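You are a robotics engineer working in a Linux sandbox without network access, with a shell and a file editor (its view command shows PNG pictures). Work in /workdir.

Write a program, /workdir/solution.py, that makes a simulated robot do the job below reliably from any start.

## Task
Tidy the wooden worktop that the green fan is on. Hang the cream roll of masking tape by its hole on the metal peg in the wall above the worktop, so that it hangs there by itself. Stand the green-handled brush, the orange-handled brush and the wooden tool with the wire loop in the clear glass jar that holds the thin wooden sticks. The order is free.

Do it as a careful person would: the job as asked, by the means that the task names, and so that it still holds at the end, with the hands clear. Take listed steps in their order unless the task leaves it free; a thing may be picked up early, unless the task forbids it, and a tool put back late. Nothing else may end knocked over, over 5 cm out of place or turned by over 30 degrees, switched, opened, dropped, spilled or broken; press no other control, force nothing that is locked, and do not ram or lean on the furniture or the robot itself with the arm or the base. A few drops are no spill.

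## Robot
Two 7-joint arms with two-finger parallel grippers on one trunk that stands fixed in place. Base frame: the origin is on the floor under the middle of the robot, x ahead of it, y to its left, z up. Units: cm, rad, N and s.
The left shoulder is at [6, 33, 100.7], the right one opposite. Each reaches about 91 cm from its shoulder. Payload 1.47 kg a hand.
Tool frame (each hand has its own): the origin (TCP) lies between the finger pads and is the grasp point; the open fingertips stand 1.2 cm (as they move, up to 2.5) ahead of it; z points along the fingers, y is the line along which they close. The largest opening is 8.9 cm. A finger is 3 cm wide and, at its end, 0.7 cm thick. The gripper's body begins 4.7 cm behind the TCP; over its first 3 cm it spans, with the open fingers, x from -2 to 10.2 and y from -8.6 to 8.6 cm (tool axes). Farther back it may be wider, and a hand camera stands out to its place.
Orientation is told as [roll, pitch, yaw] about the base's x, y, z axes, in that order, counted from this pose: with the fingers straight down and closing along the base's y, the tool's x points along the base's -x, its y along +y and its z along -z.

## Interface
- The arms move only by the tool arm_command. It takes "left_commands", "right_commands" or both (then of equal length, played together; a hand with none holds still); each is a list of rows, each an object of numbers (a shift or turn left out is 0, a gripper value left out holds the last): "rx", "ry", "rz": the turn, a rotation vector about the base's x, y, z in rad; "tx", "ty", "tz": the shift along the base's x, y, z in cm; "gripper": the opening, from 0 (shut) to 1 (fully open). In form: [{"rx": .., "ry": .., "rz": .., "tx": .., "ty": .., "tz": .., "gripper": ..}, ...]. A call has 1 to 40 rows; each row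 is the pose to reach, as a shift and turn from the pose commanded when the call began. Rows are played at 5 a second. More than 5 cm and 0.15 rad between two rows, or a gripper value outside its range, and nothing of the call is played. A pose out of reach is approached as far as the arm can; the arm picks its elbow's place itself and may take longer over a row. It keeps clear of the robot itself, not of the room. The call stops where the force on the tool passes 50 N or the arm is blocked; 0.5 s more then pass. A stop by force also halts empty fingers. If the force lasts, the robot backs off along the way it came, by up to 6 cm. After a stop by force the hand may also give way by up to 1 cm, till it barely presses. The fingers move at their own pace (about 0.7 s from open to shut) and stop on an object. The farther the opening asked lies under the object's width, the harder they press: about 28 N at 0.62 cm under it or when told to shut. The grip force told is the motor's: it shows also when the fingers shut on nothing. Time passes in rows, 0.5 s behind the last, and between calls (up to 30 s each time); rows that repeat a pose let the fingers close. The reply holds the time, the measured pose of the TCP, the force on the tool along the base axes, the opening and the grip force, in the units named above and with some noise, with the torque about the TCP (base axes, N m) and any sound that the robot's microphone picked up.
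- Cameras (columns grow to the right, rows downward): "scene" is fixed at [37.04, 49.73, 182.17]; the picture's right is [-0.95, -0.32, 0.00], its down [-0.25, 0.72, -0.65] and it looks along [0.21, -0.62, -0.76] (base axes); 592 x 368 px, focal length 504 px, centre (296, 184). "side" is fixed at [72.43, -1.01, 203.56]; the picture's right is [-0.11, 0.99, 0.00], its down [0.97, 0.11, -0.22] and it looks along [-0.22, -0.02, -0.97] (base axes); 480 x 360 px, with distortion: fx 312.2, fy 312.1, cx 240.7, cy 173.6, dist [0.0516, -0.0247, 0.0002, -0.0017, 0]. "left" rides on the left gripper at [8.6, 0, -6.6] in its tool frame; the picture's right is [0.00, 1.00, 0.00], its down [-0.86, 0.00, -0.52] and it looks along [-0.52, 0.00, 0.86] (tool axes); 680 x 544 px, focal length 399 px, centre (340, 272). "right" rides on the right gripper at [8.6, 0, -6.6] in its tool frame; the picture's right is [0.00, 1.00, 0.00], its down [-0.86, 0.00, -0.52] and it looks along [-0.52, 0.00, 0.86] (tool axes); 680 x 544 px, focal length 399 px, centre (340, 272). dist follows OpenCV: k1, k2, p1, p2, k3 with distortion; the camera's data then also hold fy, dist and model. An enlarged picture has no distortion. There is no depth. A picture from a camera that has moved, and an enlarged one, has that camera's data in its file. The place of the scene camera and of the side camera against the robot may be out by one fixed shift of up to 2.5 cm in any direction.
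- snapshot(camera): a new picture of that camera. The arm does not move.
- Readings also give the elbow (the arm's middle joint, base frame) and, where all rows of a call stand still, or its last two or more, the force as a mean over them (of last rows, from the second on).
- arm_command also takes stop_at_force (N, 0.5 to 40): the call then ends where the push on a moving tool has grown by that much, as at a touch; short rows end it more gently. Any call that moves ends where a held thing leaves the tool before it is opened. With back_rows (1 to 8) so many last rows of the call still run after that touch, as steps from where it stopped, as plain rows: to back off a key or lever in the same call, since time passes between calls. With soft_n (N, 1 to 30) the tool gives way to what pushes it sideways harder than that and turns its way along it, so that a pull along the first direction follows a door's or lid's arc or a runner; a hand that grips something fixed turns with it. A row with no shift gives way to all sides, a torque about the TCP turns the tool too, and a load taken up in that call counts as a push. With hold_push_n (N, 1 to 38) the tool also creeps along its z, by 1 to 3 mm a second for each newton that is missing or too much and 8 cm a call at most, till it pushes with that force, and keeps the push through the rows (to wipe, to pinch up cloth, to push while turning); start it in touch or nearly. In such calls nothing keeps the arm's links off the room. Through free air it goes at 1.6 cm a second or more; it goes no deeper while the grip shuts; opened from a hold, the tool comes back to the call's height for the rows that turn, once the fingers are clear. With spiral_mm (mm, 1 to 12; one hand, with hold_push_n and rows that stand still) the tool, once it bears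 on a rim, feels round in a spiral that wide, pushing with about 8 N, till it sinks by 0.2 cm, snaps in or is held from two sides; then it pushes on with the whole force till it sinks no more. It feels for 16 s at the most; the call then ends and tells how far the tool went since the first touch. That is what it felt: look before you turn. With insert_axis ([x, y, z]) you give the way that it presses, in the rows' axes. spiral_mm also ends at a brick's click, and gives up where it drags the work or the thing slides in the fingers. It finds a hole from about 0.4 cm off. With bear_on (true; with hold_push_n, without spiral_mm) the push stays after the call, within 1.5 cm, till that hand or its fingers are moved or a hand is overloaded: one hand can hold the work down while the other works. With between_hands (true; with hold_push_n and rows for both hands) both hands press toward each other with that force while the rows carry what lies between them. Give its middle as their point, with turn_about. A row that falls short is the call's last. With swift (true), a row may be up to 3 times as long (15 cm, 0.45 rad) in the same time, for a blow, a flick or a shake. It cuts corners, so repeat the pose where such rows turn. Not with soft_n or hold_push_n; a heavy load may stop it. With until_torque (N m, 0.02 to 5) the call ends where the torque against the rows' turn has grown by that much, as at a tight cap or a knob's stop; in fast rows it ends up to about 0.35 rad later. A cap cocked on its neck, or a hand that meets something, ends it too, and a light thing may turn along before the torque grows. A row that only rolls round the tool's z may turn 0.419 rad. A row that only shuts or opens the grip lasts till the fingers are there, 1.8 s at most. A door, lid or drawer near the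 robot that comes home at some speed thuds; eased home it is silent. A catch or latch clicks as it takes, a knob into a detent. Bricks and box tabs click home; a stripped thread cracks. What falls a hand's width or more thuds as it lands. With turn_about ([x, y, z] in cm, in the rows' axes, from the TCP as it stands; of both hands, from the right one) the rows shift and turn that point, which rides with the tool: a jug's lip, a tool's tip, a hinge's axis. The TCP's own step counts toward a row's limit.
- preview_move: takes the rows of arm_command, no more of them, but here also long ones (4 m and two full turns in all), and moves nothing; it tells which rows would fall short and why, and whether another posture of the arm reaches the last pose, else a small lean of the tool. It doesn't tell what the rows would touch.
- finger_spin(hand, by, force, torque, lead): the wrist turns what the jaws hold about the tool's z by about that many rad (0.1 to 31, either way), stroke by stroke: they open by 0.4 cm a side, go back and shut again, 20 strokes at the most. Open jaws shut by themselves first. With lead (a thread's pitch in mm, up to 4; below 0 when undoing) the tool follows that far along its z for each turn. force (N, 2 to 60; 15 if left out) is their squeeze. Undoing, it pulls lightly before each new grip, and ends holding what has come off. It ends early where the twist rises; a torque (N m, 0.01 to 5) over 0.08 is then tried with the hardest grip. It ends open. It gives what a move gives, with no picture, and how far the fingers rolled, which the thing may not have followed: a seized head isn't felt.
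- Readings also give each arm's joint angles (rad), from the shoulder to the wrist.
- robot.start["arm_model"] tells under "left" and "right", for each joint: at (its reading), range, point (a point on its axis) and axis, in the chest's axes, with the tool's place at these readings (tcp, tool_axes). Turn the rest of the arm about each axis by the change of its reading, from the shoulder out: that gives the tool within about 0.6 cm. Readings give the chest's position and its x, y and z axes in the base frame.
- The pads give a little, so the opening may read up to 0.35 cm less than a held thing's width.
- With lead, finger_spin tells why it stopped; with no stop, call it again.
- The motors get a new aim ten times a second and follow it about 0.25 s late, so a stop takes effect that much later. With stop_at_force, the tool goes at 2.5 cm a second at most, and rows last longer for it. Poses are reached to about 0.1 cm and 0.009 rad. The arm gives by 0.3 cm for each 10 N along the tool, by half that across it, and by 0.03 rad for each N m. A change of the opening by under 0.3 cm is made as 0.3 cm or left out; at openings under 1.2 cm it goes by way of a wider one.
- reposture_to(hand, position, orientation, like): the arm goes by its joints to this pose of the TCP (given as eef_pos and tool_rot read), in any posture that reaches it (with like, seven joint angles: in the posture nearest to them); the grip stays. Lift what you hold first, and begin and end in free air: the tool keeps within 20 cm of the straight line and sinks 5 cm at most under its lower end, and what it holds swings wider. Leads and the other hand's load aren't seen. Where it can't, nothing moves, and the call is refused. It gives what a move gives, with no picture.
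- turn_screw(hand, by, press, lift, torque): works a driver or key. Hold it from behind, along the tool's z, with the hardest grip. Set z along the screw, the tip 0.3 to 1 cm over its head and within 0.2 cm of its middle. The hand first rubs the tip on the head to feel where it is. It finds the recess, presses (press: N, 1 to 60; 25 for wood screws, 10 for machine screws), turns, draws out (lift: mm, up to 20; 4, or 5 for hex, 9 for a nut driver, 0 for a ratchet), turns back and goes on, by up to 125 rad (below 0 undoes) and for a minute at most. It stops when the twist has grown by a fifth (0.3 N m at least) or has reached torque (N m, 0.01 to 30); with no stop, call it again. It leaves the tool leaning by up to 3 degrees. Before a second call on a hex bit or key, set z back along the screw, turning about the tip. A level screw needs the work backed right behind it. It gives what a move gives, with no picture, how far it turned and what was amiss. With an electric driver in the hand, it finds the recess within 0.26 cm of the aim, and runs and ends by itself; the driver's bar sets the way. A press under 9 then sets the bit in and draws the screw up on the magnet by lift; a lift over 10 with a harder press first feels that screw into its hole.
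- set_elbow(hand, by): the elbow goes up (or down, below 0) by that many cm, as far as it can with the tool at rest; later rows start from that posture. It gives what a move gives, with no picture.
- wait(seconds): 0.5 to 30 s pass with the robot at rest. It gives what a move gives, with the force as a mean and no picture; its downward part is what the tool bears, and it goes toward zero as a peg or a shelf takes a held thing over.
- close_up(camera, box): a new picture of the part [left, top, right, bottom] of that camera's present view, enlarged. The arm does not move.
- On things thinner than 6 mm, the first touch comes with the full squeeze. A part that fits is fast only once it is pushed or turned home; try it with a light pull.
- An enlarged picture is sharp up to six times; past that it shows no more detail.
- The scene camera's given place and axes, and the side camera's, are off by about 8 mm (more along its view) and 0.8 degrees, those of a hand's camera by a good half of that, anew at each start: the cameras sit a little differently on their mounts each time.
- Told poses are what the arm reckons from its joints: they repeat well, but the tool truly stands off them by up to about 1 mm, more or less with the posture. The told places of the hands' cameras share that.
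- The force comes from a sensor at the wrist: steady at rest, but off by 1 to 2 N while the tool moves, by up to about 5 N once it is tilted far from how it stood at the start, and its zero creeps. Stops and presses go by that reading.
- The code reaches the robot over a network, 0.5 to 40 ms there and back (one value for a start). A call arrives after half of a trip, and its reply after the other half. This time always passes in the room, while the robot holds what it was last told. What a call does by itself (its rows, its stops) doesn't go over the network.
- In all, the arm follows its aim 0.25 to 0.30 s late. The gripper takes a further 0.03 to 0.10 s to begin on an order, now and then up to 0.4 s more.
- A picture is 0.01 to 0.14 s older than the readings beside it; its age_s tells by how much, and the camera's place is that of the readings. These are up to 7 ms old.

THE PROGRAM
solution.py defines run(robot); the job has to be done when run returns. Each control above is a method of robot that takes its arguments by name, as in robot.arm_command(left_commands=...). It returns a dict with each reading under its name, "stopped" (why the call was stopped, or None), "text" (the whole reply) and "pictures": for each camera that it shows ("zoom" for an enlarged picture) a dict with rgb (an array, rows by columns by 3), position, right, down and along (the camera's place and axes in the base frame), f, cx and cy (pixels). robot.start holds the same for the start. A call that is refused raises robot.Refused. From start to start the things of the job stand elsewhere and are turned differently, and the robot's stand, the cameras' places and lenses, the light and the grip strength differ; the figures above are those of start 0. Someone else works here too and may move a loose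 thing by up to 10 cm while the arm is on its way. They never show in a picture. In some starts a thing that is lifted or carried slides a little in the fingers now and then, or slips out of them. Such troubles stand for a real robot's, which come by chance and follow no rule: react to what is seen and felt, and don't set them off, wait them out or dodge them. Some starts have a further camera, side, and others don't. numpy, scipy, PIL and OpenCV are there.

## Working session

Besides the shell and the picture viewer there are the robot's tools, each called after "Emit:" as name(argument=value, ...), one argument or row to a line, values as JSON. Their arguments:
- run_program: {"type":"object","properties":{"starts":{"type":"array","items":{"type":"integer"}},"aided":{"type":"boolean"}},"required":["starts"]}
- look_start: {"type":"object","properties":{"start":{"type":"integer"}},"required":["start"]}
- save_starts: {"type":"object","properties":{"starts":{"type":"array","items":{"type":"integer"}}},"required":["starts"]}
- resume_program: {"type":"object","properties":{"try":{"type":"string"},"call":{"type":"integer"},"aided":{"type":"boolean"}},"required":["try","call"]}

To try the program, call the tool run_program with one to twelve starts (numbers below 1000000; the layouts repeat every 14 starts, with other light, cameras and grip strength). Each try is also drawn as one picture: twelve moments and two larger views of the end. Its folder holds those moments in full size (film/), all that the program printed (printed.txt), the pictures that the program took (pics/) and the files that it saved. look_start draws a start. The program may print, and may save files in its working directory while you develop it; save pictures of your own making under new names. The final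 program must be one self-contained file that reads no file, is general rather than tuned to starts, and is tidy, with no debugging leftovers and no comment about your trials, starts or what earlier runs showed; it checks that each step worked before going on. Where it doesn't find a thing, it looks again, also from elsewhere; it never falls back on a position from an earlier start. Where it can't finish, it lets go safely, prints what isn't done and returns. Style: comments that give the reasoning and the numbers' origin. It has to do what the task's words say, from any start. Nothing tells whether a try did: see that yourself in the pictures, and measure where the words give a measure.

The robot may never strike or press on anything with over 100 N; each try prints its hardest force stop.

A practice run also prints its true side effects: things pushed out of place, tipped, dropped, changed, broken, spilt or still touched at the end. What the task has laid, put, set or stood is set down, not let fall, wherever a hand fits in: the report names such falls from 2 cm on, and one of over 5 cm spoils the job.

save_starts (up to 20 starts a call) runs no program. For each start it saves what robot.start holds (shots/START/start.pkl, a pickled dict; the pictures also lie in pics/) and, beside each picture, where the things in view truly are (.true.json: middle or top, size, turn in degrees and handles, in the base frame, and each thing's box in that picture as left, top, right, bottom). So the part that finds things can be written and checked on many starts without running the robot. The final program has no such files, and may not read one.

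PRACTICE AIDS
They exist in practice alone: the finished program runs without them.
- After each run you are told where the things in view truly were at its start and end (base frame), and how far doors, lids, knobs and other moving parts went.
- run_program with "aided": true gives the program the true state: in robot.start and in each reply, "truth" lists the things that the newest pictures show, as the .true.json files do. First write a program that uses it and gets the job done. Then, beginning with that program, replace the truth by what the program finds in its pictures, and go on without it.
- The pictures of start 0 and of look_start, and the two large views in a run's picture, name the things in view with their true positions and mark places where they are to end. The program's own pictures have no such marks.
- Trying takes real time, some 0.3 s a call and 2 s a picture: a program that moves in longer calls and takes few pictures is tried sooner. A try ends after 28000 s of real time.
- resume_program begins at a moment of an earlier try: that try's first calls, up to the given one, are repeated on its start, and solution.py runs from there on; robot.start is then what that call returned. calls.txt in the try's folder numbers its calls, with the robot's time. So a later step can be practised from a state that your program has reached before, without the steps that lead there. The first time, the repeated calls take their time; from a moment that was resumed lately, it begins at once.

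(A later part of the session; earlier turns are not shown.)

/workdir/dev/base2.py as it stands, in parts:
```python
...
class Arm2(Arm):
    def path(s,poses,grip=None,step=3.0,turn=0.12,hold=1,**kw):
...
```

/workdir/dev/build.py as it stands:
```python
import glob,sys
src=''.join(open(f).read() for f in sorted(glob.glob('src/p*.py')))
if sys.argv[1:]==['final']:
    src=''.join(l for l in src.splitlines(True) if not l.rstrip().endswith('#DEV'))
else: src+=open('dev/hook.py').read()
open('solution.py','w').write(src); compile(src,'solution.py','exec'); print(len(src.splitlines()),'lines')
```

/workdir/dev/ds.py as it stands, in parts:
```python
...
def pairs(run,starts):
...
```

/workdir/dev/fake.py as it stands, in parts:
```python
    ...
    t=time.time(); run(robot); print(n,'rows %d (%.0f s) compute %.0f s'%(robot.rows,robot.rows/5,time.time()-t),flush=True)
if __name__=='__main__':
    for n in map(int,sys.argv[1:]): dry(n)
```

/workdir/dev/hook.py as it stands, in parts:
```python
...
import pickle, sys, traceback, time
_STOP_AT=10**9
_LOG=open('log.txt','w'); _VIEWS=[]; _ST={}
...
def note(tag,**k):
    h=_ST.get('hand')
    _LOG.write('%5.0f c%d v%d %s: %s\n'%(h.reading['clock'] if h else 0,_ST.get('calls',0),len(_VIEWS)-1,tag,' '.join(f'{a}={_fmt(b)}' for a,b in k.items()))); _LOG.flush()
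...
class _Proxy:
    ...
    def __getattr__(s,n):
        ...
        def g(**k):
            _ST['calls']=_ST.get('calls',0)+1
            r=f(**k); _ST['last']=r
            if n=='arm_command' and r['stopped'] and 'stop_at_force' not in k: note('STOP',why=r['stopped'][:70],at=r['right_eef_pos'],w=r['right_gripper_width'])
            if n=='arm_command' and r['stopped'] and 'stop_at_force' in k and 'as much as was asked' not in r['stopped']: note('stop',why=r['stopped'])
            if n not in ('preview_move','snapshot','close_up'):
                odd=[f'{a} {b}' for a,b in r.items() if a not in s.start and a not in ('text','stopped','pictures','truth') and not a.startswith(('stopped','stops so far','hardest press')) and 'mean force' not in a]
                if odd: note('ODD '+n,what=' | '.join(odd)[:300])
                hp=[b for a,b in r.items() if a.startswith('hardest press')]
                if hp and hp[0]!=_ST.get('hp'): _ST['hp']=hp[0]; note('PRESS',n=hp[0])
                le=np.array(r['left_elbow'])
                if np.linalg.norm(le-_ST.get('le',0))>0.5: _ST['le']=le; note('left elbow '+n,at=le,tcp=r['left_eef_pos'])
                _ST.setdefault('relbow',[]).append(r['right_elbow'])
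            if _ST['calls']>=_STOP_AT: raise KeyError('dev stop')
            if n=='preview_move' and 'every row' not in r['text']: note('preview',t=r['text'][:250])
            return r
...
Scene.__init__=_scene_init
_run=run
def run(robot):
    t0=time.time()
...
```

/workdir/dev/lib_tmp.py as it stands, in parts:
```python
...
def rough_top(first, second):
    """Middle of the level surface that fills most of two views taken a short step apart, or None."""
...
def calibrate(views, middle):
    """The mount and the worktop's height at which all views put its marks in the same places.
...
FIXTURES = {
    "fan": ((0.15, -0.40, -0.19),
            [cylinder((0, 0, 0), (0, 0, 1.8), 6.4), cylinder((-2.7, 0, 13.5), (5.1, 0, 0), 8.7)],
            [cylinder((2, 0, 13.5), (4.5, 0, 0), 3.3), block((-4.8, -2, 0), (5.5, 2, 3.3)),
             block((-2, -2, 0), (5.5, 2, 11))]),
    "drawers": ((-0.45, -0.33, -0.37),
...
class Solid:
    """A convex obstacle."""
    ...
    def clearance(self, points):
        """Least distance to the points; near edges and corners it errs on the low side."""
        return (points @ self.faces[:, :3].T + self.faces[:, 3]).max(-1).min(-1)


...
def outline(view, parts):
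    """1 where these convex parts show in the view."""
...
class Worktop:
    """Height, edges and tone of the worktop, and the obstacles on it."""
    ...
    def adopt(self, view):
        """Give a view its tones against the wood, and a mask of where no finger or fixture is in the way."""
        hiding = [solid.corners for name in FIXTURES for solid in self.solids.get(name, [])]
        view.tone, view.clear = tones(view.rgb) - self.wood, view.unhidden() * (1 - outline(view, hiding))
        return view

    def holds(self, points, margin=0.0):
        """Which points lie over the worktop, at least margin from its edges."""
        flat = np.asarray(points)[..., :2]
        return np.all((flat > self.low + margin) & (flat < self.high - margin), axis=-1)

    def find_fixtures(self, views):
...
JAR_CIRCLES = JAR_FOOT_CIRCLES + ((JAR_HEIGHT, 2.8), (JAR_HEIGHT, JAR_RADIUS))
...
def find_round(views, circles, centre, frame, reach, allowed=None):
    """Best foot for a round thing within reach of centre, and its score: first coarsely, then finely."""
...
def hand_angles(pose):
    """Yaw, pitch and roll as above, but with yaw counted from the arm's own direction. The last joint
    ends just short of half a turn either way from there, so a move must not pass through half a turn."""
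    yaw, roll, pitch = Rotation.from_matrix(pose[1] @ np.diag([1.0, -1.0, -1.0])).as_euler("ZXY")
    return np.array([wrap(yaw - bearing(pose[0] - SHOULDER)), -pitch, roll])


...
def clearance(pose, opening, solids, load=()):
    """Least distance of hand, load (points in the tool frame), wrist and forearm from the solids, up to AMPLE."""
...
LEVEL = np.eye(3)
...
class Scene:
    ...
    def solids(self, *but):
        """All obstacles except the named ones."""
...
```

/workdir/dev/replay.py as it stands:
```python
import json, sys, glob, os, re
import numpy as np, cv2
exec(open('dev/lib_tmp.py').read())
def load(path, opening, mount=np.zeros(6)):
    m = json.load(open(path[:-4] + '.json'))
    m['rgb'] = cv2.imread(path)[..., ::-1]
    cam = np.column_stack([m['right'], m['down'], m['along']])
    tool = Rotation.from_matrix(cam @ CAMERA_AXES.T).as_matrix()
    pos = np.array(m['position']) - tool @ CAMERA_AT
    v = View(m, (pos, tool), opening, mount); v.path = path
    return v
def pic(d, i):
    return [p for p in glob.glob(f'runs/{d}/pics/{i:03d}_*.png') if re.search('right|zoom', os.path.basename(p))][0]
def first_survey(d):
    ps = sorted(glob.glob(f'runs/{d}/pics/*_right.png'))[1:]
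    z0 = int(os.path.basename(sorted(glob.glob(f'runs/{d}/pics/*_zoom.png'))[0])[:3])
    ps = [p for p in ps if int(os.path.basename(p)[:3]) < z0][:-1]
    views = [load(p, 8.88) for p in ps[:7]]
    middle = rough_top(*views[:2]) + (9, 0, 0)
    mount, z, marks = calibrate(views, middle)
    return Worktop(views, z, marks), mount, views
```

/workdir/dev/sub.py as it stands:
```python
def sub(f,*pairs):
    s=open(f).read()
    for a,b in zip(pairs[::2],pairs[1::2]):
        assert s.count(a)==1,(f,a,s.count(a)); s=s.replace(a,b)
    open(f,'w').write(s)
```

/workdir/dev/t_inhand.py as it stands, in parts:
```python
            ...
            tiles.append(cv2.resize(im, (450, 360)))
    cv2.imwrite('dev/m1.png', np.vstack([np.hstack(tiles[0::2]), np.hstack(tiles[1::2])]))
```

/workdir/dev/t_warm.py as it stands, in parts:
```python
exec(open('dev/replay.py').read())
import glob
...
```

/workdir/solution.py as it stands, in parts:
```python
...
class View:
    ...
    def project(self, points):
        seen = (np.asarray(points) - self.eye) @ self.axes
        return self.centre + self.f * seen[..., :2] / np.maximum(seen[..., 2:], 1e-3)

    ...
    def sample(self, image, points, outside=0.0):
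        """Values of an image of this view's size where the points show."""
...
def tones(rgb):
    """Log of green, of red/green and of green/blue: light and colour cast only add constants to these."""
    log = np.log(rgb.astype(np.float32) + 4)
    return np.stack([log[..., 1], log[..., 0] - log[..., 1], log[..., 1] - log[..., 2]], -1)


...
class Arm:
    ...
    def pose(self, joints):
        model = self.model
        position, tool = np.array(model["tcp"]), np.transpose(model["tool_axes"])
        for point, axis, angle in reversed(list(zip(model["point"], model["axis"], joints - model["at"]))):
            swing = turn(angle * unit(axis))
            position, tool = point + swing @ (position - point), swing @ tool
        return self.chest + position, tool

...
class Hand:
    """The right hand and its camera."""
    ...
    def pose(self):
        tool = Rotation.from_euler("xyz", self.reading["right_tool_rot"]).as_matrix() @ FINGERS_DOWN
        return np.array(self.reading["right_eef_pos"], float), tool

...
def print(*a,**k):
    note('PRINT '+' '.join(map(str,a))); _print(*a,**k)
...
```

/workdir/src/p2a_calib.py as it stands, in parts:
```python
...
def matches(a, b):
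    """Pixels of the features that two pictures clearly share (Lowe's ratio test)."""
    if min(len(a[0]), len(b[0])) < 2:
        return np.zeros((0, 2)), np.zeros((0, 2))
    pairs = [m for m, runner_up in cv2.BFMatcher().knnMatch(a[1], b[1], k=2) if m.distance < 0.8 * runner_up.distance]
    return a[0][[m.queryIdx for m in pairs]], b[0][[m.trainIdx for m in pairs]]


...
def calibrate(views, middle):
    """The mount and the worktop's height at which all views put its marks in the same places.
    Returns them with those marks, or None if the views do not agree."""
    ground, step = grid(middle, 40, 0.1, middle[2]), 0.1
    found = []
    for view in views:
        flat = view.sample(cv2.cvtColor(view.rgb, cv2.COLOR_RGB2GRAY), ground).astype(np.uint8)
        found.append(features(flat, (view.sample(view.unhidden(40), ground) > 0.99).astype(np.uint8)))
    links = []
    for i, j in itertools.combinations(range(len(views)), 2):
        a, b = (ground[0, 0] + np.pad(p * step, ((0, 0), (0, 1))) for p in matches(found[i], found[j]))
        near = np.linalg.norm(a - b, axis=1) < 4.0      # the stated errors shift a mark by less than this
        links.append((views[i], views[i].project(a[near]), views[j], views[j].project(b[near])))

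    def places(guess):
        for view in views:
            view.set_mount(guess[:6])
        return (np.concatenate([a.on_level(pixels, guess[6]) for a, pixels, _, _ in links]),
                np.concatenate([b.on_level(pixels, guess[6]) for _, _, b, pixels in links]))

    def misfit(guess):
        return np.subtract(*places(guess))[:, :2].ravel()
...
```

```bash
cd /workdir && python - <<'EOF'
import sys; sys.path.insert(0,'dev')
from sub import sub
sub('src/p2a_calib.py','''    links = []
    for i, j in itertools.combinations(range(len(views)), 2):
        a, b = (ground[0, 0] + np.pad(p * step, ((0, 0), (0, 1))) for p in matches(found[i], found[j]))
        near = np.linalg.norm(a - b, axis=1) < 4.0      # the stated errors shift a mark by less than this
        links.append((views[i], views[i].project(a[near]), views[j], views[j].project(b[near])))
''','''    warmth, pairs = [cv2.GaussianBlur(tones(view.rgb)[..., 1:].sum(-1), (0, 0), 6) for view in views], []
    for i, j in itertools.combinations(range(len(views)), 2):
        a, b = (ground[0, 0] + np.pad(p * step, ((0, 0), (0, 1))) for p in matches(found[i], found[j]))
        near = np.linalg.norm(a - b, axis=1) < 4.0      # the stated errors shift a mark by less than this
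        if near.any():
            pairs.append((views[i], a[near], views[j], b[near], views[i].sample(warmth[i], a[near])))
    if not pairs:
        return None
    # The sink's rim is about as high as the worktop, but in any light its log of red/blue is 0.37 lower.
    least = np.percentile(np.concatenate([warm for *_, warm in pairs]), 80) - 0.28
    links = [(first, first.project(a[warm > least]), second, second.project(b[warm > least]))
             for first, a, second, b, warm in pairs]
''')
EOF
python dev/build.py final && cp solution.py dev/lib_new.py && cp dev/final_v3.py solution.py && cat > dev/t_cal4.py <<'EOF'
import sys, multiprocessing as mp
src=open('dev/replay.py').read()
OLD={}; exec(src,OLD)
NEW={}; exec(src.replace('lib_tmp','lib_new'),NEW)
import glob, os, numpy as np, cv2
cv2.setNumThreads(1)
def one(d):
    out=d[4:]
    for L in (OLD,NEW):
        if d.endswith('500015'): views=[L['load'](L['pic'](d,i),8.88) for i in (19,22,27,31,34,38,42)]
        else: views=[L['load'](p,8.88) for p in sorted(glob.glob(f'runs/{d}/pics/*_right.png'))[1:8]]
        mid=L['rough_top'](*views[:2])+(9,0,0)
        mount,z,marks=L['calibrate'](views,mid)
        top=L['Worktop'](views,z,marks)
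        out+=f" | z {z:.2f} n {len(marks)} size {np.round(top.high-top.low,0)} off {np.linalg.norm((top.middle-mid)[:2]):.0f} fx {len(top.solids)}"
        if L is OLD: m0=mount
    return out+f" dm {np.abs(mount-m0)[:3].max():.4f} {np.abs(mount-m0)[3:].max():.2f}"
if __name__=='__main__':
    ds=[os.path.basename(d) for d in sorted(glob.glob('runs/02[36]_start*'))]
    with mp.Pool(min(8,os.cpu_count())) as p:
        for r in p.imap(one,ds): print(r,flush=True)
EOF
nproc; time python dev/t_cal4.py
```

```text
1574 lines
2
start14142 | z 87.03 n 4512 size [58. 60.] off 1 fx 3 | z 87.03 n 4507 size [58. 60.] off 1 fx 3 dm 0.0000 0.00
start16180 | z 87.04 n 2866 size [58. 60.] off 3 fx 3 | z 87.04 n 2866 size [58. 60.] off 3 fx 3 dm 0.0000 0.00
start17320 | z 87.14 n 2153 size [57. 60.] off 1 fx 3 | z 87.14 n 2152 size [58. 60.] off 1 fx 3 dm 0.0000 0.00
start22361 | z 87.10 n 3128 size [58. 60.] off 3 fx 3 | z 87.10 n 3123 size [58. 60.] off 3 fx 3 dm 0.0001 0.00
start23607 | z 87.06 n 2991 size [57. 60.] off 2 fx 3 | z 87.06 n 2990 size [57. 60.] off 2 fx 3 dm 0.0000 0.00
start27183 | z 87.04 n 2373 size [58. 60.] off 4 fx 3 | z 87.04 n 2372 size [58. 60.] off 4 fx 3 dm 0.0000 0.00
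start31400 | z 87.05 n 3195 size [57. 60.] off 3 fx 3 | z 87.05 n 3194 size [58. 60.] off 3 fx 3 dm 0.0000 0.00
start41421 | z 87.09 n 4062 size [58. 60.] off 1 fx 3 | z 87.09 n 4060 size [58. 60.] off 1 fx 3 dm 0.0000 0.00
start57722 | z 86.96 n 2701 size [58. 60.] off 2 fx 3 | z 86.96 n 2700 size [57. 60.] off 2 fx 3 dm 0.0000 0.00
start69315 | z 87.00 n 2296 size [58. 60.] off 2 fx 3 | z 87.00 n 2298 size [58. 60.] off 2 fx 3 dm 0.0001 0.01
start73205 | z 87.03 n 3198 size [58. 60.] off 1 fx 3 | z 87.03 n 3201 size [58. 60.] off 1 fx 3 dm 0.0000 0.00
start86603 | z 87.13 n 4630 size [58. 60.] off 2 fx 3 | z 87.13 n 4627 size [58. 60.] off 2 fx 3 dm 0.0000 0.00
start500010 | z 87.14 n 2505 size [58. 60.] off 3 fx 3 | z 87.14 n 2501 size [58. 60.] off 3 fx 3 dm 0.0000 0.00
start500011 | z 87.06 n 5346 size [57. 60.] off 2 fx 3 | z 87.06 n 5343 size [58. 60.] off 2 fx 3 dm 0.0000 0.00
start500012 | z 87.09 n 3353 size [57. 60.] off 2 fx 3 | z 87.09 n 3350 size [57. 60.] off 2 fx 3 dm 0.0000 0.00
start500013 | z 87.05 n 1834 size [58. 60.] off 1 fx 3 | z 87.05 n 1831 size [58. 60.] off 1 fx 3 dm 0.0000 0.00
start500014 | z 87.07 n 5543 size [58. 60.] off 3 fx 3 | z 87.08 n 5544 size [58. 60.] off 3 fx 3 dm 0.0000 0.00
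start500015 | z 86.77 n 1085 size [58. 62.] off 14 fx 2 | z 87.00 n 1175 size [58. 53.] off 23 fx 2 dm 0.0142 0.74
start500016 | z 87.04 n 5775 size [58. 60.] off 3 fx 3 | z 87.04 n 5776 size [58. 60.] off 3 fx 3 dm 0.0000 0.00
start500017 | z 87.06 n 2811 size [57. 60.] off 2 fx 3 | z 87.06 n 2808 size [57. 60.] off 2 fx 3 dm 0.0001 0.00
start500018 | z 87.09 n 2023 size [58. 60.] off 2 fx 3 | z 87.09 n 2019 size [58. 60.] off 2 fx 3 dm 0.0000 0.00
start500019 | z 87.06 n 5321 size [58. 60.] off 2 fx 3 | z 87.06 n 5321 size [58. 60.] off 2 fx 3 dm 0.0000 0.00
start500020 | z 87.09 n 1545 size [58. 60.] off 2 fx 3 | z 87.09 n 1540 size [58. 60.] off 2 fx 3 dm 0.0001 0.01
start500021 | z 87.07 n 2408 size [57. 60.] off 1 fx 3 | z 87.07 n 2405 size [57. 60.] off 1 fx 3 dm 0.0001 0.00
real	1m56.029s
user	3m41.549s
sys	0m7.091s
```

```bash
cd /workdir && python - <<'EOF'
import cv2,glob,numpy as np
ps=sorted(glob.glob('runs/026_start500015/film/*.png'))
t=[]
for p in ps:
    im=cv2.imread(p); h,w=im.shape[:2]
    c=cv2.resize(im[int(h*.42):int(h*.8),int(w*.42):int(w*.72)],(375,296)); cv2.putText(c,p.split('/')[-1],(4,18),0,0.6,(0,255,255),2); t.append(c)
cv2.imwrite('dev/m1.png',np.vstack([np.hstack(t[i:i+4]) for i in range(0,12,4)]))
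EOF
```

```text
(no output)
```

View /workdir/dev/m1.png

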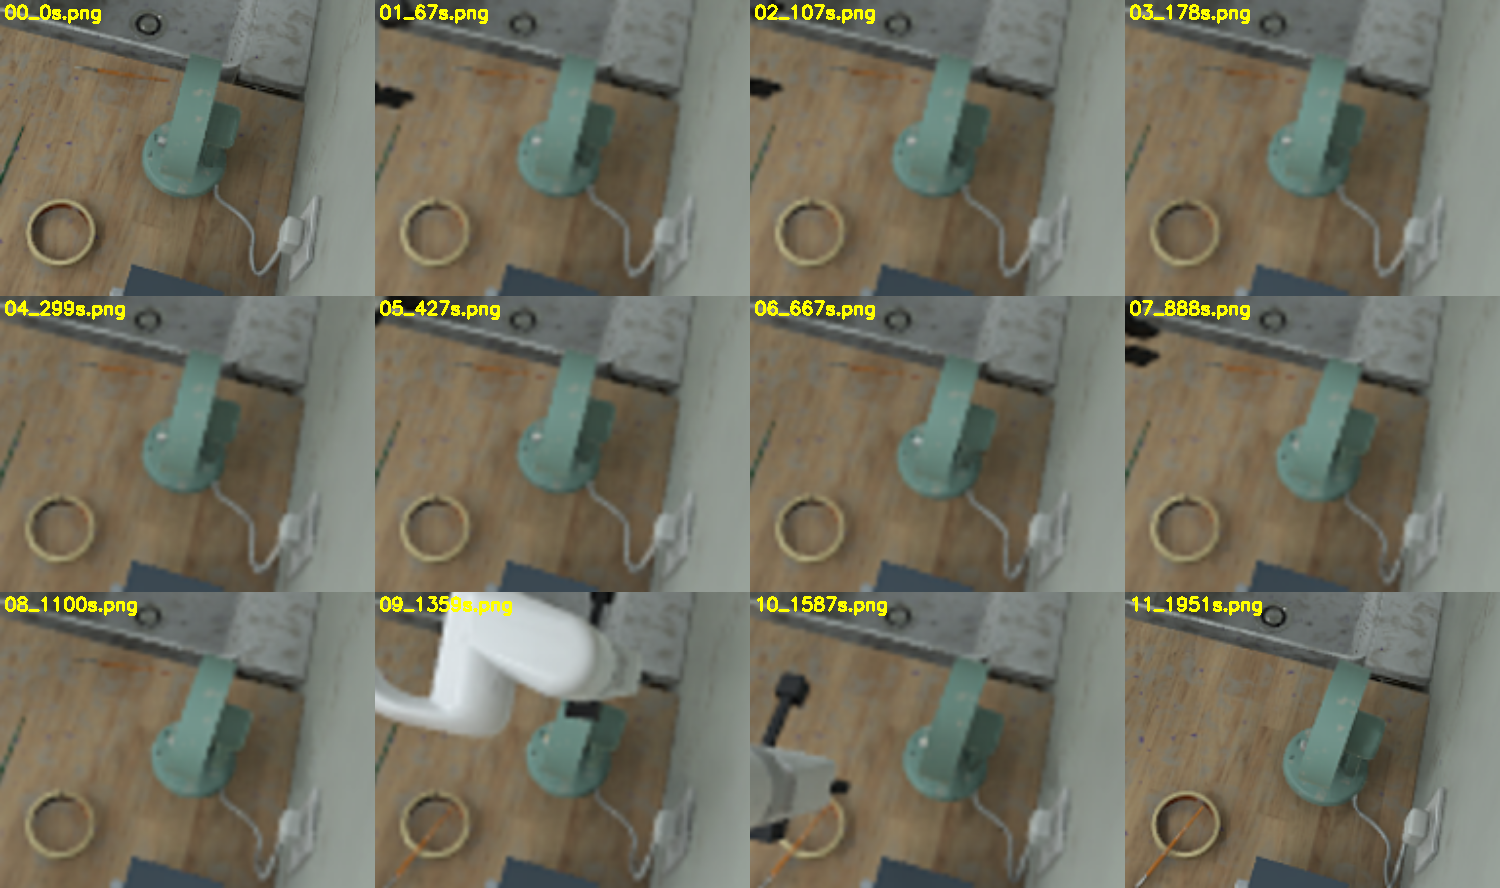

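```bash
cd /workdir && cat > dev/t_fan.py <<'EOF'
exec(open('dev/replay.py').read())
d='026_start500015'
calls=[l.split() for l in open(f'runs/{d}/calls.txt')]
shots=[(int(c[0]),float(c[1])) for c in calls if c[3] in('snapshot','close_up')]
ps=[p for p in sorted(glob.glob(f'runs/{d}/pics/*.png'),key=lambda p:int(os.path.basename(p).split('_')[0])) if re.search('right|zoom',os.path.basename(p))][1:]
print(len(shots),len(ps))
views=[load(pic(d,i),8.88) for i in (19,22,27,31,34,38,42)]
middle=rough_top(*views[:2])+(9,0,0)
mount,z,marks=calibrate(views,middle); top=Worktop(views,z,marks)
fan=[Solid(p+np.array([68,-15,87.])) for p in FIXTURES['fan'][1]+FIXTURES['fan'][2]]
last=[]
for (c,t),p in zip(shots,ps):
    if not 400<t<900: continue
    v=load(p,1.0,mount)
    ang=np.degrees(hand_angles(v.tool_pose)).round(0)
    rep=[x[3][:4] for x in calls[c-5:c-1] if x[3] in('reposture_to','set_elbow')]
    print(c,t,os.path.basename(p)[:-4],v.tool_pose[0].round(0),ang,'clr %.1f'%clearance(v.tool_pose,8.9,fan),rep)
EOF
python dev/t_fan.py
```

```text
325 325
231 401.9 266_right [ 44.  16. 125.] [ 62.  11. -23.] clr 4.0 []
234 405.2 269_right [ 53.   2. 127.] [30. 30. -3.] clr 4.0 []
237 408.9 272_right [ 55.  23. 118.] [-26.  48.  -8.] clr 4.0 []
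240 412.4 275_right [ 64.  -6. 125.] [-2. 29.  2.] clr 4.0 []
243 415.3 278_right [ 46. -16. 120.] [-6. 46. 14.] clr 4.0 []
247 434.3 283_right [ 69. -16. 113.] [ 75.  31. -12.] clr 1.3 ['repo']
250 437.5 286_right [ 75. -26. 113.] [ 60.  36. -11.] clr 4.0 ['repo']
253 441.2 289_right [ 69.  -8. 113.] [ 68.  31. -13.] clr 3.1 []
258 449.4 294_right [ 45.  11. 125.] [ 65.   8. -19.] clr 4.0 []
261 452.3 298_right [ 53.  -6. 127.] [60. 29. -3.] clr 4.0 []
264 457.0 301_right [ 57.  19. 118.] [-22.  41. -12.] clr 4.0 []
267 460.5 304_right [ 64. -11. 125.] [-20.  26.  -0.] clr 4.0 []
270 463.4 307_right [ 45. -23. 120.] [ 3. 46. 14.] clr 4.0 []
274 480.1 312_right [ 37.  -6. 113.] [ 49.  31. -13.] clr 4.0 ['repo']
277 483.6 315_right [ 53.  -4. 113.] [ 59.  31. -12.] clr 4.0 ['repo']
280 487.2 318_right [ 70. -16. 113.] [ 75.  31. -12.] clr 1.2 []
285 496.1 323_right [ 48.  12. 125.] [ 66.  12. -25.] clr 4.0 []
288 499.4 326_right [ 57.  -0. 127.] [35. 30. -3.] clr 4.0 []
292 504.5 331_right [ 59.  21. 118.] [-22.  49.  -9.] clr 4.0 ['repo']
295 508.0 334_right [ 67.  -9. 125.] [ 2. 32.  2.] clr 4.0 ['repo']
298 510.7 337_right [ 50. -18. 120.] [-1. 46. 14.] clr 4.0 []
302 528.6 341_right [ 56. -34. 113.] [ 91.  31. -13.] clr 4.0 ['repo']
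306 531.7 346_right [ 56. -35. 113.] [ 93.  31. -13.] clr 4.0 ['repo']
307 531.9 347_zoom [ 56. -35. 113.] [ 93.  31. -13.] clr 4.0 ['repo']
311 538.5 351_right [ 36. -24. 111.] [-5. 21. -7.] clr 4.0 ['repo']
314 540.8 354_right [ 38. -29. 111.] [ 5. 21.  7.] clr 4.0 ['repo']
317 545.1 357_right [ 51.  -8. 111.] [ 3. 21.  7.] clr 4.0 []
320 547.2 360_right [ 48.  -3. 111.] [-3. 21. -7.] clr 4.0 []
324 556.0 364_right [ 64.  11. 132.] [147. -56. -22.] clr 4.0 []
327 558.6 367_right [ 61.   4. 132.] [120. -56. -23.] clr 4.0 []
330 561.2 371_right [ 66.  13. 135.] [144. -76. -22.] clr 4.0 []
333 563.9 374_right [ 61.   8. 130.] [141. -43. -21.] clr 4.0 []
339 575.3 380_right [ 43.  15. 125.] [ 61.  10. -21.] clr 4.0 []
342 578.2 383_right [ 51.  -0. 127.] [54. 29. -2.] clr 4.0 []
345 582.7 386_right [ 54.  23. 118.] [-26.  44. -11.] clr 4.0 []
348 586.2 389_right [ 62.  -6. 125.] [-26.  27.  -0.] clr 4.0 []
351 589.1 392_right [ 43. -18. 120.] [-5. 46. 14.] clr 4.0 []
355 609.3 397_right [ 69. -17. 113.] [ 75.  31. -12.] clr 1.3 ['repo']
358 612.6 400_right [ 76. -26. 113.] [ 61.  36. -11.] clr 4.0 ['repo']
361 616.6 403_right [ 56. -10. 113.] [ 65.  31. -13.] clr 4.0 []
367 626.0 409_right [ 48.  10. 125.] [ 68.   9. -21.] clr 4.0 ['repo']
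370 629.2 412_right [ 55.  -5. 127.] [38. 30. -3.] clr 4.0 ['repo']
373 633.1 416_right [ 59.  18. 118.] [-21.  44. -11.] clr 4.0 []
376 636.6 419_right [ 66. -12. 125.] [-19.  29.   1.] clr 4.0 []
380 640.8 423_right [ 48. -23. 120.] [ 4. 46. 14.] clr 4.0 ['repo']
383 655.8 426_right [ 55.  -4. 113.] [ 60.  31. -12.] clr 4.0 ['repo']
386 659.5 429_right [ 68. -18. 113.] [ 77.  31. -13.] clr 1.9 []
389 663.6 432_right [ 77.   0. 113.] [ 41.  45. -18.] clr 4.0 []
395 672.7 439_right [ 46.  14. 125.] [ 63.  13. -25.] clr 4.0 ['repo']
398 676.0 442_right [ 55.   2. 127.] [31. 30. -3.] clr 4.0 []
401 679.7 445_right [ 57.  23. 118.] [-25.  49.  -8.] clr 4.0 []
404 683.0 448_right [ 64.  -5. 125.] [-26.  31.   2.] clr 4.0 []
407 685.7 451_right [ 48. -16. 120.] [-5. 46. 14.] clr 4.0 []
411 704.0 456_right [ 69. -18. 113.] [ 76.  31. -12.] clr 1.5 ['repo']
414 707.7 459_right [ 50.  -5. 113.] [ 58.  31. -13.] clr 4.0 ['repo']
417 710.7 462_right [ 56. -10. 113.] [ 65.  31. -13.] clr 4.0 []
423 720.0 468_right [ 44.  13. 125.] [ 63.   8. -19.] clr 4.0 ['repo']
426 722.9 471_right [ 52.  -4. 127.] [58. 29. -3.] clr 4.0 ['repo']
429 727.6 474_right [ 56.  21. 118.] [-24.  42. -12.] clr 4.0 []
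432 731.0 477_right [ 63. -10. 125.] [-22.  27.  -0.] clr 4.0 []
436 735.2 481_right [ 43. -21. 120.] [-0. 46. 14.] clr 4.0 ['repo']
440 752.6 486_right [ 68. -18. 113.] [ 76.  31. -13.] clr 1.6 ['repo']
443 756.1 489_right [ 79.  -7. 113.] [ 46.  43. -18.] clr 4.0 ['repo']
446 760.3 492_right [ 50.  -5. 113.] [ 57.  31. -13.] clr 4.0 []
452 769.1 498_right [ 49.  11. 125.] [ 68.  11. -23.] clr 4.0 ['repo']
455 772.4 501_right [ 57.  -3. 127.] [37. 30. -3.] clr 4.0 ['repo']
458 776.3 504_right [ 61.  20. 118.] [-21.  47. -10.] clr 4.0 []
461 779.8 507_right [ 67. -10. 125.] [-21.  31.   1.] clr 4.0 []
465 783.8 511_right [ 51. -20. 120.] [ 1. 46. 14.] clr 4.0 ['repo']
468 799.1 515_right [ 82. -29. 113.] [ 62.  42. -22.] clr 4.0 ['repo']
471 804.2 518_right [ 51.  -5. 113.] [ 59.  31. -11.] clr 4.0 []
474 808.1 521_right [ 70. -16. 113.] [ 75.  31. -13.] clr 1.1 []
479 816.9 526_right [ 43.  15. 125.] [ 61.  11. -23.] clr 4.0 []
482 820.2 529_right [ 51.   2. 127.] [30. 30. -3.] clr 4.0 []
485 823.9 532_right [ 55.  23. 118.] [-26.  46.  -9.] clr 4.0 []
488 827.4 535_right [ 64.  -6. 125.] [-2. 27.  2.] clr 4.0 []
491 830.3 538_right [ 44. -16. 120.] [-6. 46. 14.] clr 4.0 []
495 848.4 543_right [ 70. -16. 113.] [ 74.  31. -12.] clr 1.2 ['repo']
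498 851.5 546_right [ 76. -25. 113.] [ 61.  36. -12.] clr 4.0 ['repo']
501 855.1 549_right [ 69.  -7. 113.] [ 68.  31. -12.] clr 3.3 []
506 863.4 554_right [ 46.  11. 125.] [ 66.   8. -19.] clr 4.0 []
509 866.2 557_right [ 55.  -6. 127.] [61. 29. -3.] clr 4.0 []
512 870.9 560_right [ 58.  19. 118.] [-21.  42. -12.] clr 4.0 []
515 874.6 563_right [ 66. -13. 125.] [ 5. 27.  1.] clr 4.0 []
518 877.5 566_right [ 46. -24. 120.] [ 4. 46. 14.] clr 4.0 []
522 893.8 571_right [ 71. -16. 113.] [ 76.  31. -13.] clr 1.3 ['repo']
525 897.3 574_right [ 56. -10. 113.] [ 65.  31. -13.] clr 3.9 ['repo']
```

```bash
cd /workdir && cat >> dev/t_fan.py <<'EOF'
print('---')
for idx in [(266,269,272,275,278),(294,298,301,304,307),(323,326,331,334,337),(380,383,386,389,392),(409,412,416,419,423),(439,442,445,448,451),(468,471,474,477,481),(498,501,504,507,511),(526,529,532,535,538),(554,557,560,563,566)]:
    vs=[top.adopt(load(pic(d,i),8.88,mount)) for i in idx]
    top.find_fixtures(vs)
    print(idx[0],{k:v[0].corners.mean(0).round(1).tolist() for k,v in top.solids.items()})
EOF
python dev/t_fan.py | sed -n '/---/,$p'
```

```text
---
266 {'fan': [67.9, -15.3, 87.7], 'drawers': [71.1, -49.3, 91.7]}
294 {'fan': [68.6, -15.8, 87.7], 'drawers': [71.1, -49.3, 91.7]}
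323 {'fan': [68.6, -15.8, 87.7], 'drawers': [71.1, -49.3, 91.7]}
380 {'fan': [68.6, -15.9, 87.7], 'drawers': [71.1, -49.3, 91.7]}
409 {'fan': [68.6, -15.9, 87.7], 'drawers': [71.1, -49.3, 91.7]}
439 {'fan': [68.7, -15.9, 87.7], 'drawers': [71.1, -49.3, 91.7]}
468 {'fan': [68.8, -15.6, 87.7], 'drawers': [71.1, -49.3, 91.7]}
498 {'fan': [68.8, -15.6, 87.7], 'drawers': [71.1, -49.3, 91.7]}
526 {'fan': [68.8, -15.6, 87.7], 'drawers': [71.1, -49.3, 91.7]}
554 {'fan': [69.5, -15.9, 87.7], 'drawers': [71.1, -49.3, 91.7]}
```

```bash
cd /workdir && sed -n 243,258p runs/026_start500015/calls.txt | tr '\n' ';' && cat > dev/t_fan2.py <<'EOF'
exec(open('dev/replay.py').read())
d='026_start500015'
views=[load(pic(d,i),8.88) for i in (2,5,8,13)]
mount,z,marks=calibrate(views,rough_top(*views[:2])+(9,0,0)); print(mount,z)
parts=[p+np.array([68,-15,87.]) for p in FIXTURES['fan'][1]+FIXTURES['fan'][2]]
t=[]
for i in (278,283,286,289,294,298):
    v=load(pic(d,i),1.8,mount); im=v.rgb[...,::-1].copy()
    for p in parts[:2]:
        m=outline(v,[p]); cs,_=cv2.findContours(m,0,1); cv2.drawContours(im,cs,-1,(0,0,255),1)
    cv2.putText(im,str(i),(4,25),0,1,(0,255,255),2); t.append(cv2.resize(im,(500,400),interpolation=cv2.INTER_AREA))
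cv2.imwrite('dev/m1.png',np.vstack([np.hstack(t[:3]),np.hstack(t[3:])]))
EOF
python dev/t_fan2.py
```

```text
243 415.3 s snapshot;244 427.4 s preview_move;245 431.8 s arm_command;246 434.3 s reposture_to;247 434.3 s snapshot;248 435.4 s preview_move;249 437.5 s arm_command;250 437.5 s snapshot;251 438.6 s preview_move;252 441.2 s arm_command;253 441.2 s snapshot;254 441.4 s preview_move;255 445.3 s arm_command;256 445.4 s preview_move;257 449.4 s arm_command;258 449.4 s snapshot;[-0.00397831  0.00381582 -0.0076527   0.07141002  0.16737712  0.65358364] 87.17355026916356
```

View /workdir/dev/m1.png

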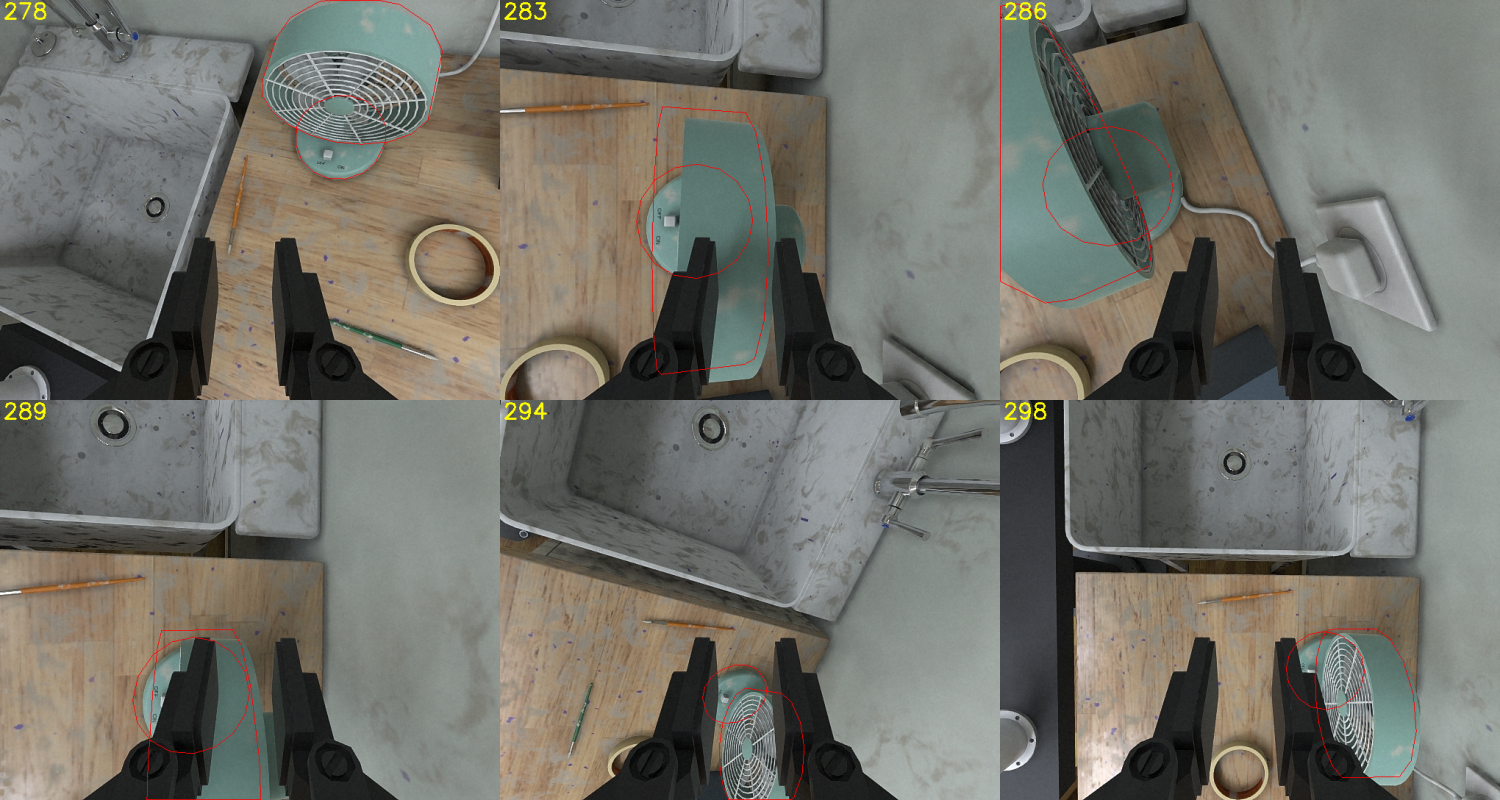

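```bash
cd /workdir && cp dev/final_v3.py solution.py && cat >> solution.py <<'EOF'


def run(robot):
    def fan():
        r = robot.snapshot(camera="scene")
        return [(o["name"], o.get("centre"), o.get("yaw")) for o in r["truth"] if o["name"] == "small drying fan"]
    hand = Hand(robot)
    print("after 245", fan(), hand.pose[0], hand.opening)
    joints, upright = np.array(hand.reading["right_joint angles"]), hand.arm.upright(hand.pose)
    print(joints.round(2), upright.round(2))
    solids = [Solid(p + np.array([68, -15, 87.])) for p in FIXTURES['fan'][1] + FIXTURES['fan'][2]]
    for j in np.linspace(joints, upright, 12):
        p = hand.arm.pose(j)
        print(p[0].round(1), round(clearance(p, hand.opening, solids), 2))
    r = robot.reposture_to(hand="right", position=hand.reading["right_eef_pos"], orientation=hand.reading["right_tool_rot"], like=upright.tolist())
    print(r["text"][r["text"].find("right_eef_pos"):])
    print("after 246", fan())
EOF
python - <<'EOF'
import pickle
s=pickle.load(open('/workdir/shots/0/start.pkl','rb')); print(list(s))
EOF
```

```text
['stopped', 'text', 'clock', 'left_eef_pos', 'left_tool_rot', 'left_wrist_force', 'left_ft_torque', 'left_gripper_width', 'left_gripper_force', 'left_joint angles', 'left_elbow', 'right_eef_pos', 'right_tool_rot', 'right_wrist_force', 'right_ft_torque', 'right_gripper_width', 'right_gripper_force', 'right_joint angles', 'right_elbow', 'chest position', 'chest axes', 'pictures', 'arm_model']
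```

Emit:
resume_program(
  try="026_start500015",
  call=245,
  aided=true,
)

```text
start 500015: the program ran to its end; ended at 434 s after 3 calls; force stops 0; side effects: none; picture: runs/029_start500015/film.png
truly, at the start (base frame, cm): masking tape roll middle [53.8, -32.0, 87.9], turned -90.0 degrees; wall peg top [81.5, -5.0, 127.5], turned -90.0 degrees; worn green brush middle [42.4, -24.8, 87.3], turned 90.0 degrees; stick jar top [49.8, -51.0, 87.5], turned -90.0 degrees; worn orange brush middle [54.6, -2.8, 87.3], turned 8.0 degrees; wire loop tool middle [57.8, -46.1, 87.4], turned -90.0 degrees; tap spout middle [71.7, 32.5, 113.0], turned to 0.0 degrees (shut 0.0, open 60.0)
truly, at the end (base frame, cm): masking tape roll middle [53.8, -32.0, 87.9], turned -90.0 degrees; wall peg top [81.5, -5.0, 127.5], turned -90.0 degrees; worn green brush middle [42.4, -24.8, 87.3], turned 90.0 degrees; stick jar top [49.8, -51.0, 87.5], turned -90.0 degrees; worn orange brush middle [54.6, -2.8, 87.3], turned 8.0 degrees; wire loop tool middle [57.8, -46.1, 87.4], turned -90.0 degrees; fan rotor middle [68.8, -15.7, 100.5], turned to -0.0 degrees (shut 0.0, open 360.0); small drying fan middle [69.0, -15.7, 98.0], turned -92.0 degrees; small drying fan plug middle [83.8, -29.0, 103.0], turned -90.0 degrees; fan switch middle [65.2, -14.9, 89.6], slid to 0.0 (shut 0.0, open 1.4); small drying fan cord middle [80.7, -26.6, 90.4]; small rings drawer middle [70.5, -39.7, 93.6], slid to 0.0 (shut 0.0, open 8.5); small hooks drawer middle [70.5, -39.7, 88.8], slid to 0.0 (shut 0.0, open 8.5); small beads drawer middle [70.5, -46.5, 93.6], slid to 0.0 (shut 0.0, open 8.5); findings chest middle [71.0, -46.5, 91.9], turned -90.0 degrees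; small bases drawer middle [70.5, -46.5, 88.8], slid to 0.0 (shut 0.0, open 8.5)
truly, parts that move: tap spout turns from 0 (shut) to 60 (open) degrees: 0 at the start, 0 to 0 on the way, 0 at the end; fan rotor turns from 0 (shut) to 360 (open) degrees: -0 at the start, -0 to -0 on the way, -0 at the end; fan switch slides from 0 (shut) to 14 (open) mm: 0 at the start, 0 to 0 on the way, 0 at the end; cold tap turns from 0 (shut) to 85 (open) degrees: 0 at the start, 0 to 0 on the way, 0 at the end; hot tap turns from 0 (shut) to 85 (open) degrees: 0 at the start, 0 to 0 on the way, 0 at the end; small rings drawer slides from 0 (shut) to 85 (open) mm: 0 at the start, 0 to 0 on the way, 0 at the end; small beads drawer slides from 0 (shut) to 85 (open) mm: 0 at the start, 0 to 0 on the way, 0 at the end; small hooks drawer slides from 0 (shut) to 85 (open) mm: 0 at the start, 0 to 0 on the way, 0 at the end
after 245 [('small drying fan', [68.0, -15.0, 98.0], -90.0)] [ 68.49 -16.32 112.83] 2.21
[ 0.68  0.55 -0.96  1.18  1.01  1.52 -1.8 ] [ 0.07  0.39  0.03  1.22  0.53  1.3  -1.62]
[ 68.5 -16.3 112.9] 0.64
[ 68.6 -16.7 112. ] -0.12
[ 68.7 -17.  111.3] -0.73
[ 68.8 -17.2 110.8] -1.18
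[ 68.8 -17.3 110.5] -1.48
[ 68.9 -17.3 110.3] -1.62
[ 68.8 -17.3 110.3] -1.61
[ 68.8 -17.2 110.5] -1.45
[ 68.8 -17.  110.9] -1.14
[ 68.7 -16.8 111.4] -0.69
[ 68.6 -16.6 112. ] -0.11
[ 68.5 -16.3 112.8] 0.6
right_eef_pos: [68.48, -16.33, 112.81]
right_tool_rot: [0.25, 0.527, -1.449]
right_wrist_force: [0.1, -0.7, 0.3]
right_ft_torque: [0.09, 0.0, 0.02]
right_gripper_width: 2.21
right_gripper_force: 0.0
right_joint angles: [0.075, 0.393, 0.016, 1.22, 0.532, 1.3, -1.621]
right_elbow: [22.01, -31.71, 125.79]
the left forearm leant on something, up to 14 N
chest position: [-0.01, 0.0, 100.69]
chest axes: [[1.0, 0.0, 0.0], [0.0, 1.0, 0.0], [0.0, 0.0, 1.0]]
hardest press of base, trunk or arm so far: 55 N
stops so far: 1
after 246 [('small drying fan', [69.0, -15.7, 98.0], -92.0)]
```

```bash
cd /workdir && cp dev/final_v3.py solution.py && cat > dev/t_fan3.py <<'EOF'
import sys
exec(open('dev/replay.py').read().replace('lib_tmp',sys.argv[1]))
d='026_start500015'
calls=[l.split() for l in open(f'runs/{d}/calls.txt')]
shots=[(int(c[0]),float(c[1])) for c in calls if c[3] in('snapshot','close_up')]
ps=[p for p in sorted(glob.glob(f'runs/{d}/pics/*.png'),key=lambda p:int(os.path.basename(p).split('_')[0])) if re.search('right|zoom',os.path.basename(p))][1:]
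by=dict(zip([c for c,_ in shots],ps))
views=[load(by[c],8.88) for c in (16,18,22,25,28,31,35)]
middle=rough_top(*views[:2])+(9,0,0)
mount,z,marks=calibrate(views,middle); top=Worktop(views,z,marks)
show=lambda c: print(c,{k:v[0].corners.mean(0).round(1).tolist() for k,v in top.solids.items()})
show(35)
for cs,op in [((59,62,65,68,71),8.88),((147,150,153,156,159),2.21),((175,178,181,184,188),2.21),((204,207,210,213,217),2.21),((231,234,237,240,243),2.21)]:
    top.find_fixtures([top.adopt(load(by[c],op,mount)) for c in cs]); show(cs[-1])
EOF
python dev/t_fan3.py lib_tmp
```

```text
35 {'fan': [67.9, -15.3, 87.7], 'drawers': [71.1, -49.3, 91.7]}
71 {'fan': [67.9, -15.3, 87.7], 'drawers': [71.1, -49.3, 91.7]}
159 {'fan': [67.9, -15.3, 87.7], 'drawers': [71.1, -49.3, 91.7]}
188 {'fan': [67.9, -15.3, 87.7], 'drawers': [71.1, -49.3, 91.7]}
217 {'fan': [67.9, -15.3, 87.7], 'drawers': [71.1, -49.3, 91.7]}
243 {'fan': [67.9, -15.3, 87.7], 'drawers': [71.1, -49.3, 91.7]}
```

```bash
cd /workdir && cat >> dev/t_fan3.py <<'EOF'
v=load(by[247],2.21,mount)
print(v.tool_pose[0], [round(clearance(v.tool_pose,2.21,[s]),2) for s in top.solids['fan']], [s.corners.max(0).round(1) for s in top.solids['fan']])
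print('wood',top.wood,'low/high',top.low,top.high)
vs=[top.adopt(load(by[c],2.21,mount)) for c in (231,234,237,240,243)]
print(find_round(vs, JAR_CIRCLES, top.middle, LEVEL, 32, lambda p: top.holds(p,1)), v.eye)
EOF
python dev/t_fan3.py lib_tmp | tail -4; sed -n 100,147p runs/026_start500015/calls.txt | awk '{printf "%s:%s ",$1,substr($4,1,4)}'
```

```text
243 {'fan': [67.9, -15.3, 87.7], 'drawers': [71.1, -49.3, 91.7]}
[ 68.57274486 -16.22162086 112.91943533] [4.0, np.float64(0.84), 4.0, 4.0, 4.0] [array([74.3, -8.9, 88.6]), array([ 70.3,  -6.6, 109. ]), array([ 74.4, -12. , 103.6]), array([ 73.4, -13.3,  90.1]), array([ 73.4, -13.3,  97.8])]
wood [4.822258   0.11623264 0.15183632] low/high [ 26.54247412 -38.1626181 ] [84.79247412 23.8373819 ]
(array([ 53.06747412, -31.1126181 ,  86.76564893]), 0.16376858949661255) [ 67.36099185 -12.67968959 122.3216767 ]
100:repo 101:snap 102:prev 103:arm_ 104:snap 105:arm_ 106:prev 107:arm_ 108:arm_ 109:snap 110:prev 111:arm_ 112:arm_ 113:snap 114:prev 115:arm_ 116:snap 117:arm_ 118:prev 119:arm_ 120:arm_ 121:arm_ 122:arm_ 123:arm_ 124:arm_ 125:arm_ 126:prev 127:arm_ 128:arm_ 129:arm_ 130:arm_ 131:arm_ 132:arm_ 133:prev 134:arm_ 135:arm_ 136:arm_ 137:arm_ 138:arm_ 139:arm_ 140:arm_ 141:prev 142:arm_ 143:arm_ 144:repo 145:prev 146:arm_ 147:snap 
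```

```bash
cd /workdir && python - <<'EOF'
p='dev/hook.py'
s=open(p).read()
s=s.replace("'hardest press')) and 'mean force' not in a]","'hardest press')) and 'mean force' not in a and 'joints allow' not in a]")
s=s.replace("_run=run\n","""_ff=Worktop.find_fixtures
def _find_fixtures(self,views):
    _ff(self,views); note('fixtures',z=self.z,**{k:v[0].corners.mean(0)[:2] for k,v in self.solids.items()})
Worktop.find_fixtures=_find_fixtures
_run=run
""")
open(p,'w').write(s)
import glob
src=''.join(open(f).read() for f in sorted(glob.glob('dev/src_bak5/p*.py')))+s.replace('_STOP_AT=10**9','_STOP_AT=250')
open('solution.py','w').write(src); compile(src,'s','exec')
EOF
```

```text
(no output)
```

Emit:
run_program(
  starts=[500015],
  aided=true,
)

```text
start 500015: the program ran to its end; ended at 404 s after 250 calls; force stops 0; side effects: old brush is still touched; picture: runs/030_start500015/film.png
truly, at the start (base frame, cm): masking tape roll middle [53.8, -32.0, 87.9], turned -90.0 degrees; wall peg top [81.5, -5.0, 127.5], turned -90.0 degrees; worn green brush middle [42.4, -24.8, 87.3], turned 90.0 degrees; stick jar top [49.8, -51.0, 87.5], turned -90.0 degrees; worn orange brush middle [54.6, -2.8, 87.3], turned 8.0 degrees; wire loop tool middle [57.8, -46.1, 87.4], turned -90.0 degrees; tap spout middle [71.7, 32.5, 113.0], turned to 0.0 degrees (shut 0.0, open 60.0)
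truly, at the end (base frame, cm): masking tape roll middle [53.8, -32.0, 87.9], turned -90.0 degrees; wall peg top [81.5, -5.0, 127.5], turned -90.0 degrees; worn green brush middle [42.4, -24.8, 89.8], turned 90.0 degrees; stick jar top [48.8, -50.7, 87.5], turned -89.0 degrees; worn orange brush middle [54.6, -2.8, 87.3], turned 8.0 degrees; wire loop tool middle [57.8, -46.1, 87.4], turned -90.0 degrees; top drawer middle [49.2, -29.0, 74.4], slid to 0.0 (shut 0.0, open 44.5); fan switch middle [64.2, -14.3, 89.6], slid to 0.0 (shut 0.0, open 1.4); wooden dowel middle [47.8, -50.6, 94.4], turned -157.0 degrees; stick jar middle [48.8, -50.7, 92.3], turned -89.0 degrees; wooden dowel middle [47.9, -51.1, 94.3], turned -161.0 degrees; wooden dowel middle [49.2, -51.8, 94.4], turned -38.0 degrees; wooden dowel middle [48.3, -52.4, 94.9], turned -155.0 degrees; dial middle [37.0, -53.0, 91.8], turned to 0.0 degrees (shut 0.0, open 355.0); kitchen timer middle [37.0, -53.0, 88.7], turned -90.0 degrees; small drying fan middle [68.0, -15.0, 98.0], turned -90.0 degrees
truly, parts that move: tap spout turns from 0 (shut) to 60 (open) degrees: 0 at the start, 0 to 0 on the way, 0 at the end; fan rotor turns from 0 (shut) to 360 (open) degrees: -0 at the start, -0 to -0 on the way, -0 at the end; dial turns from 0 (shut) to 355 (open) degrees: 0 at the start, 0 to 0 on the way, 0 at the end; small rings drawer slides from 0 (shut) to 85 (open) mm: 0 at the start, 0 to 0 on the way, 0 at the end; fan switch slides from 0 (shut) to 14 (open) mm: 0 at the start, 0 to 0 on the way, 0 at the end; cold tap turns from 0 (shut) to 85 (open) degrees: 0 at the start, 0 to 0 on the way, 0 at the end; hot tap turns from 0 (shut) to 85 (open) degrees: 0 at the start, 0 to 0 on the way,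 0 at the end; small beads drawer slides from 0 (shut) to 85 (open) mm: 0 at the start, 0 to 0 on the way, 0 at the end
Setback with the roll of tape: stopped (left hand): the arm was blocked (forearm on something outside); the commanded pose is now the measured one
Setback with the wire loop tool: the arm fell short of its pose
Setback with the green brush: the jar was not found
Setback with the orange brush: the jar was not found
Setback with the roll of tape: the jar was not found
Setback with the wire loop tool: the jar was not found
EXC KeyError('dev stop')
```

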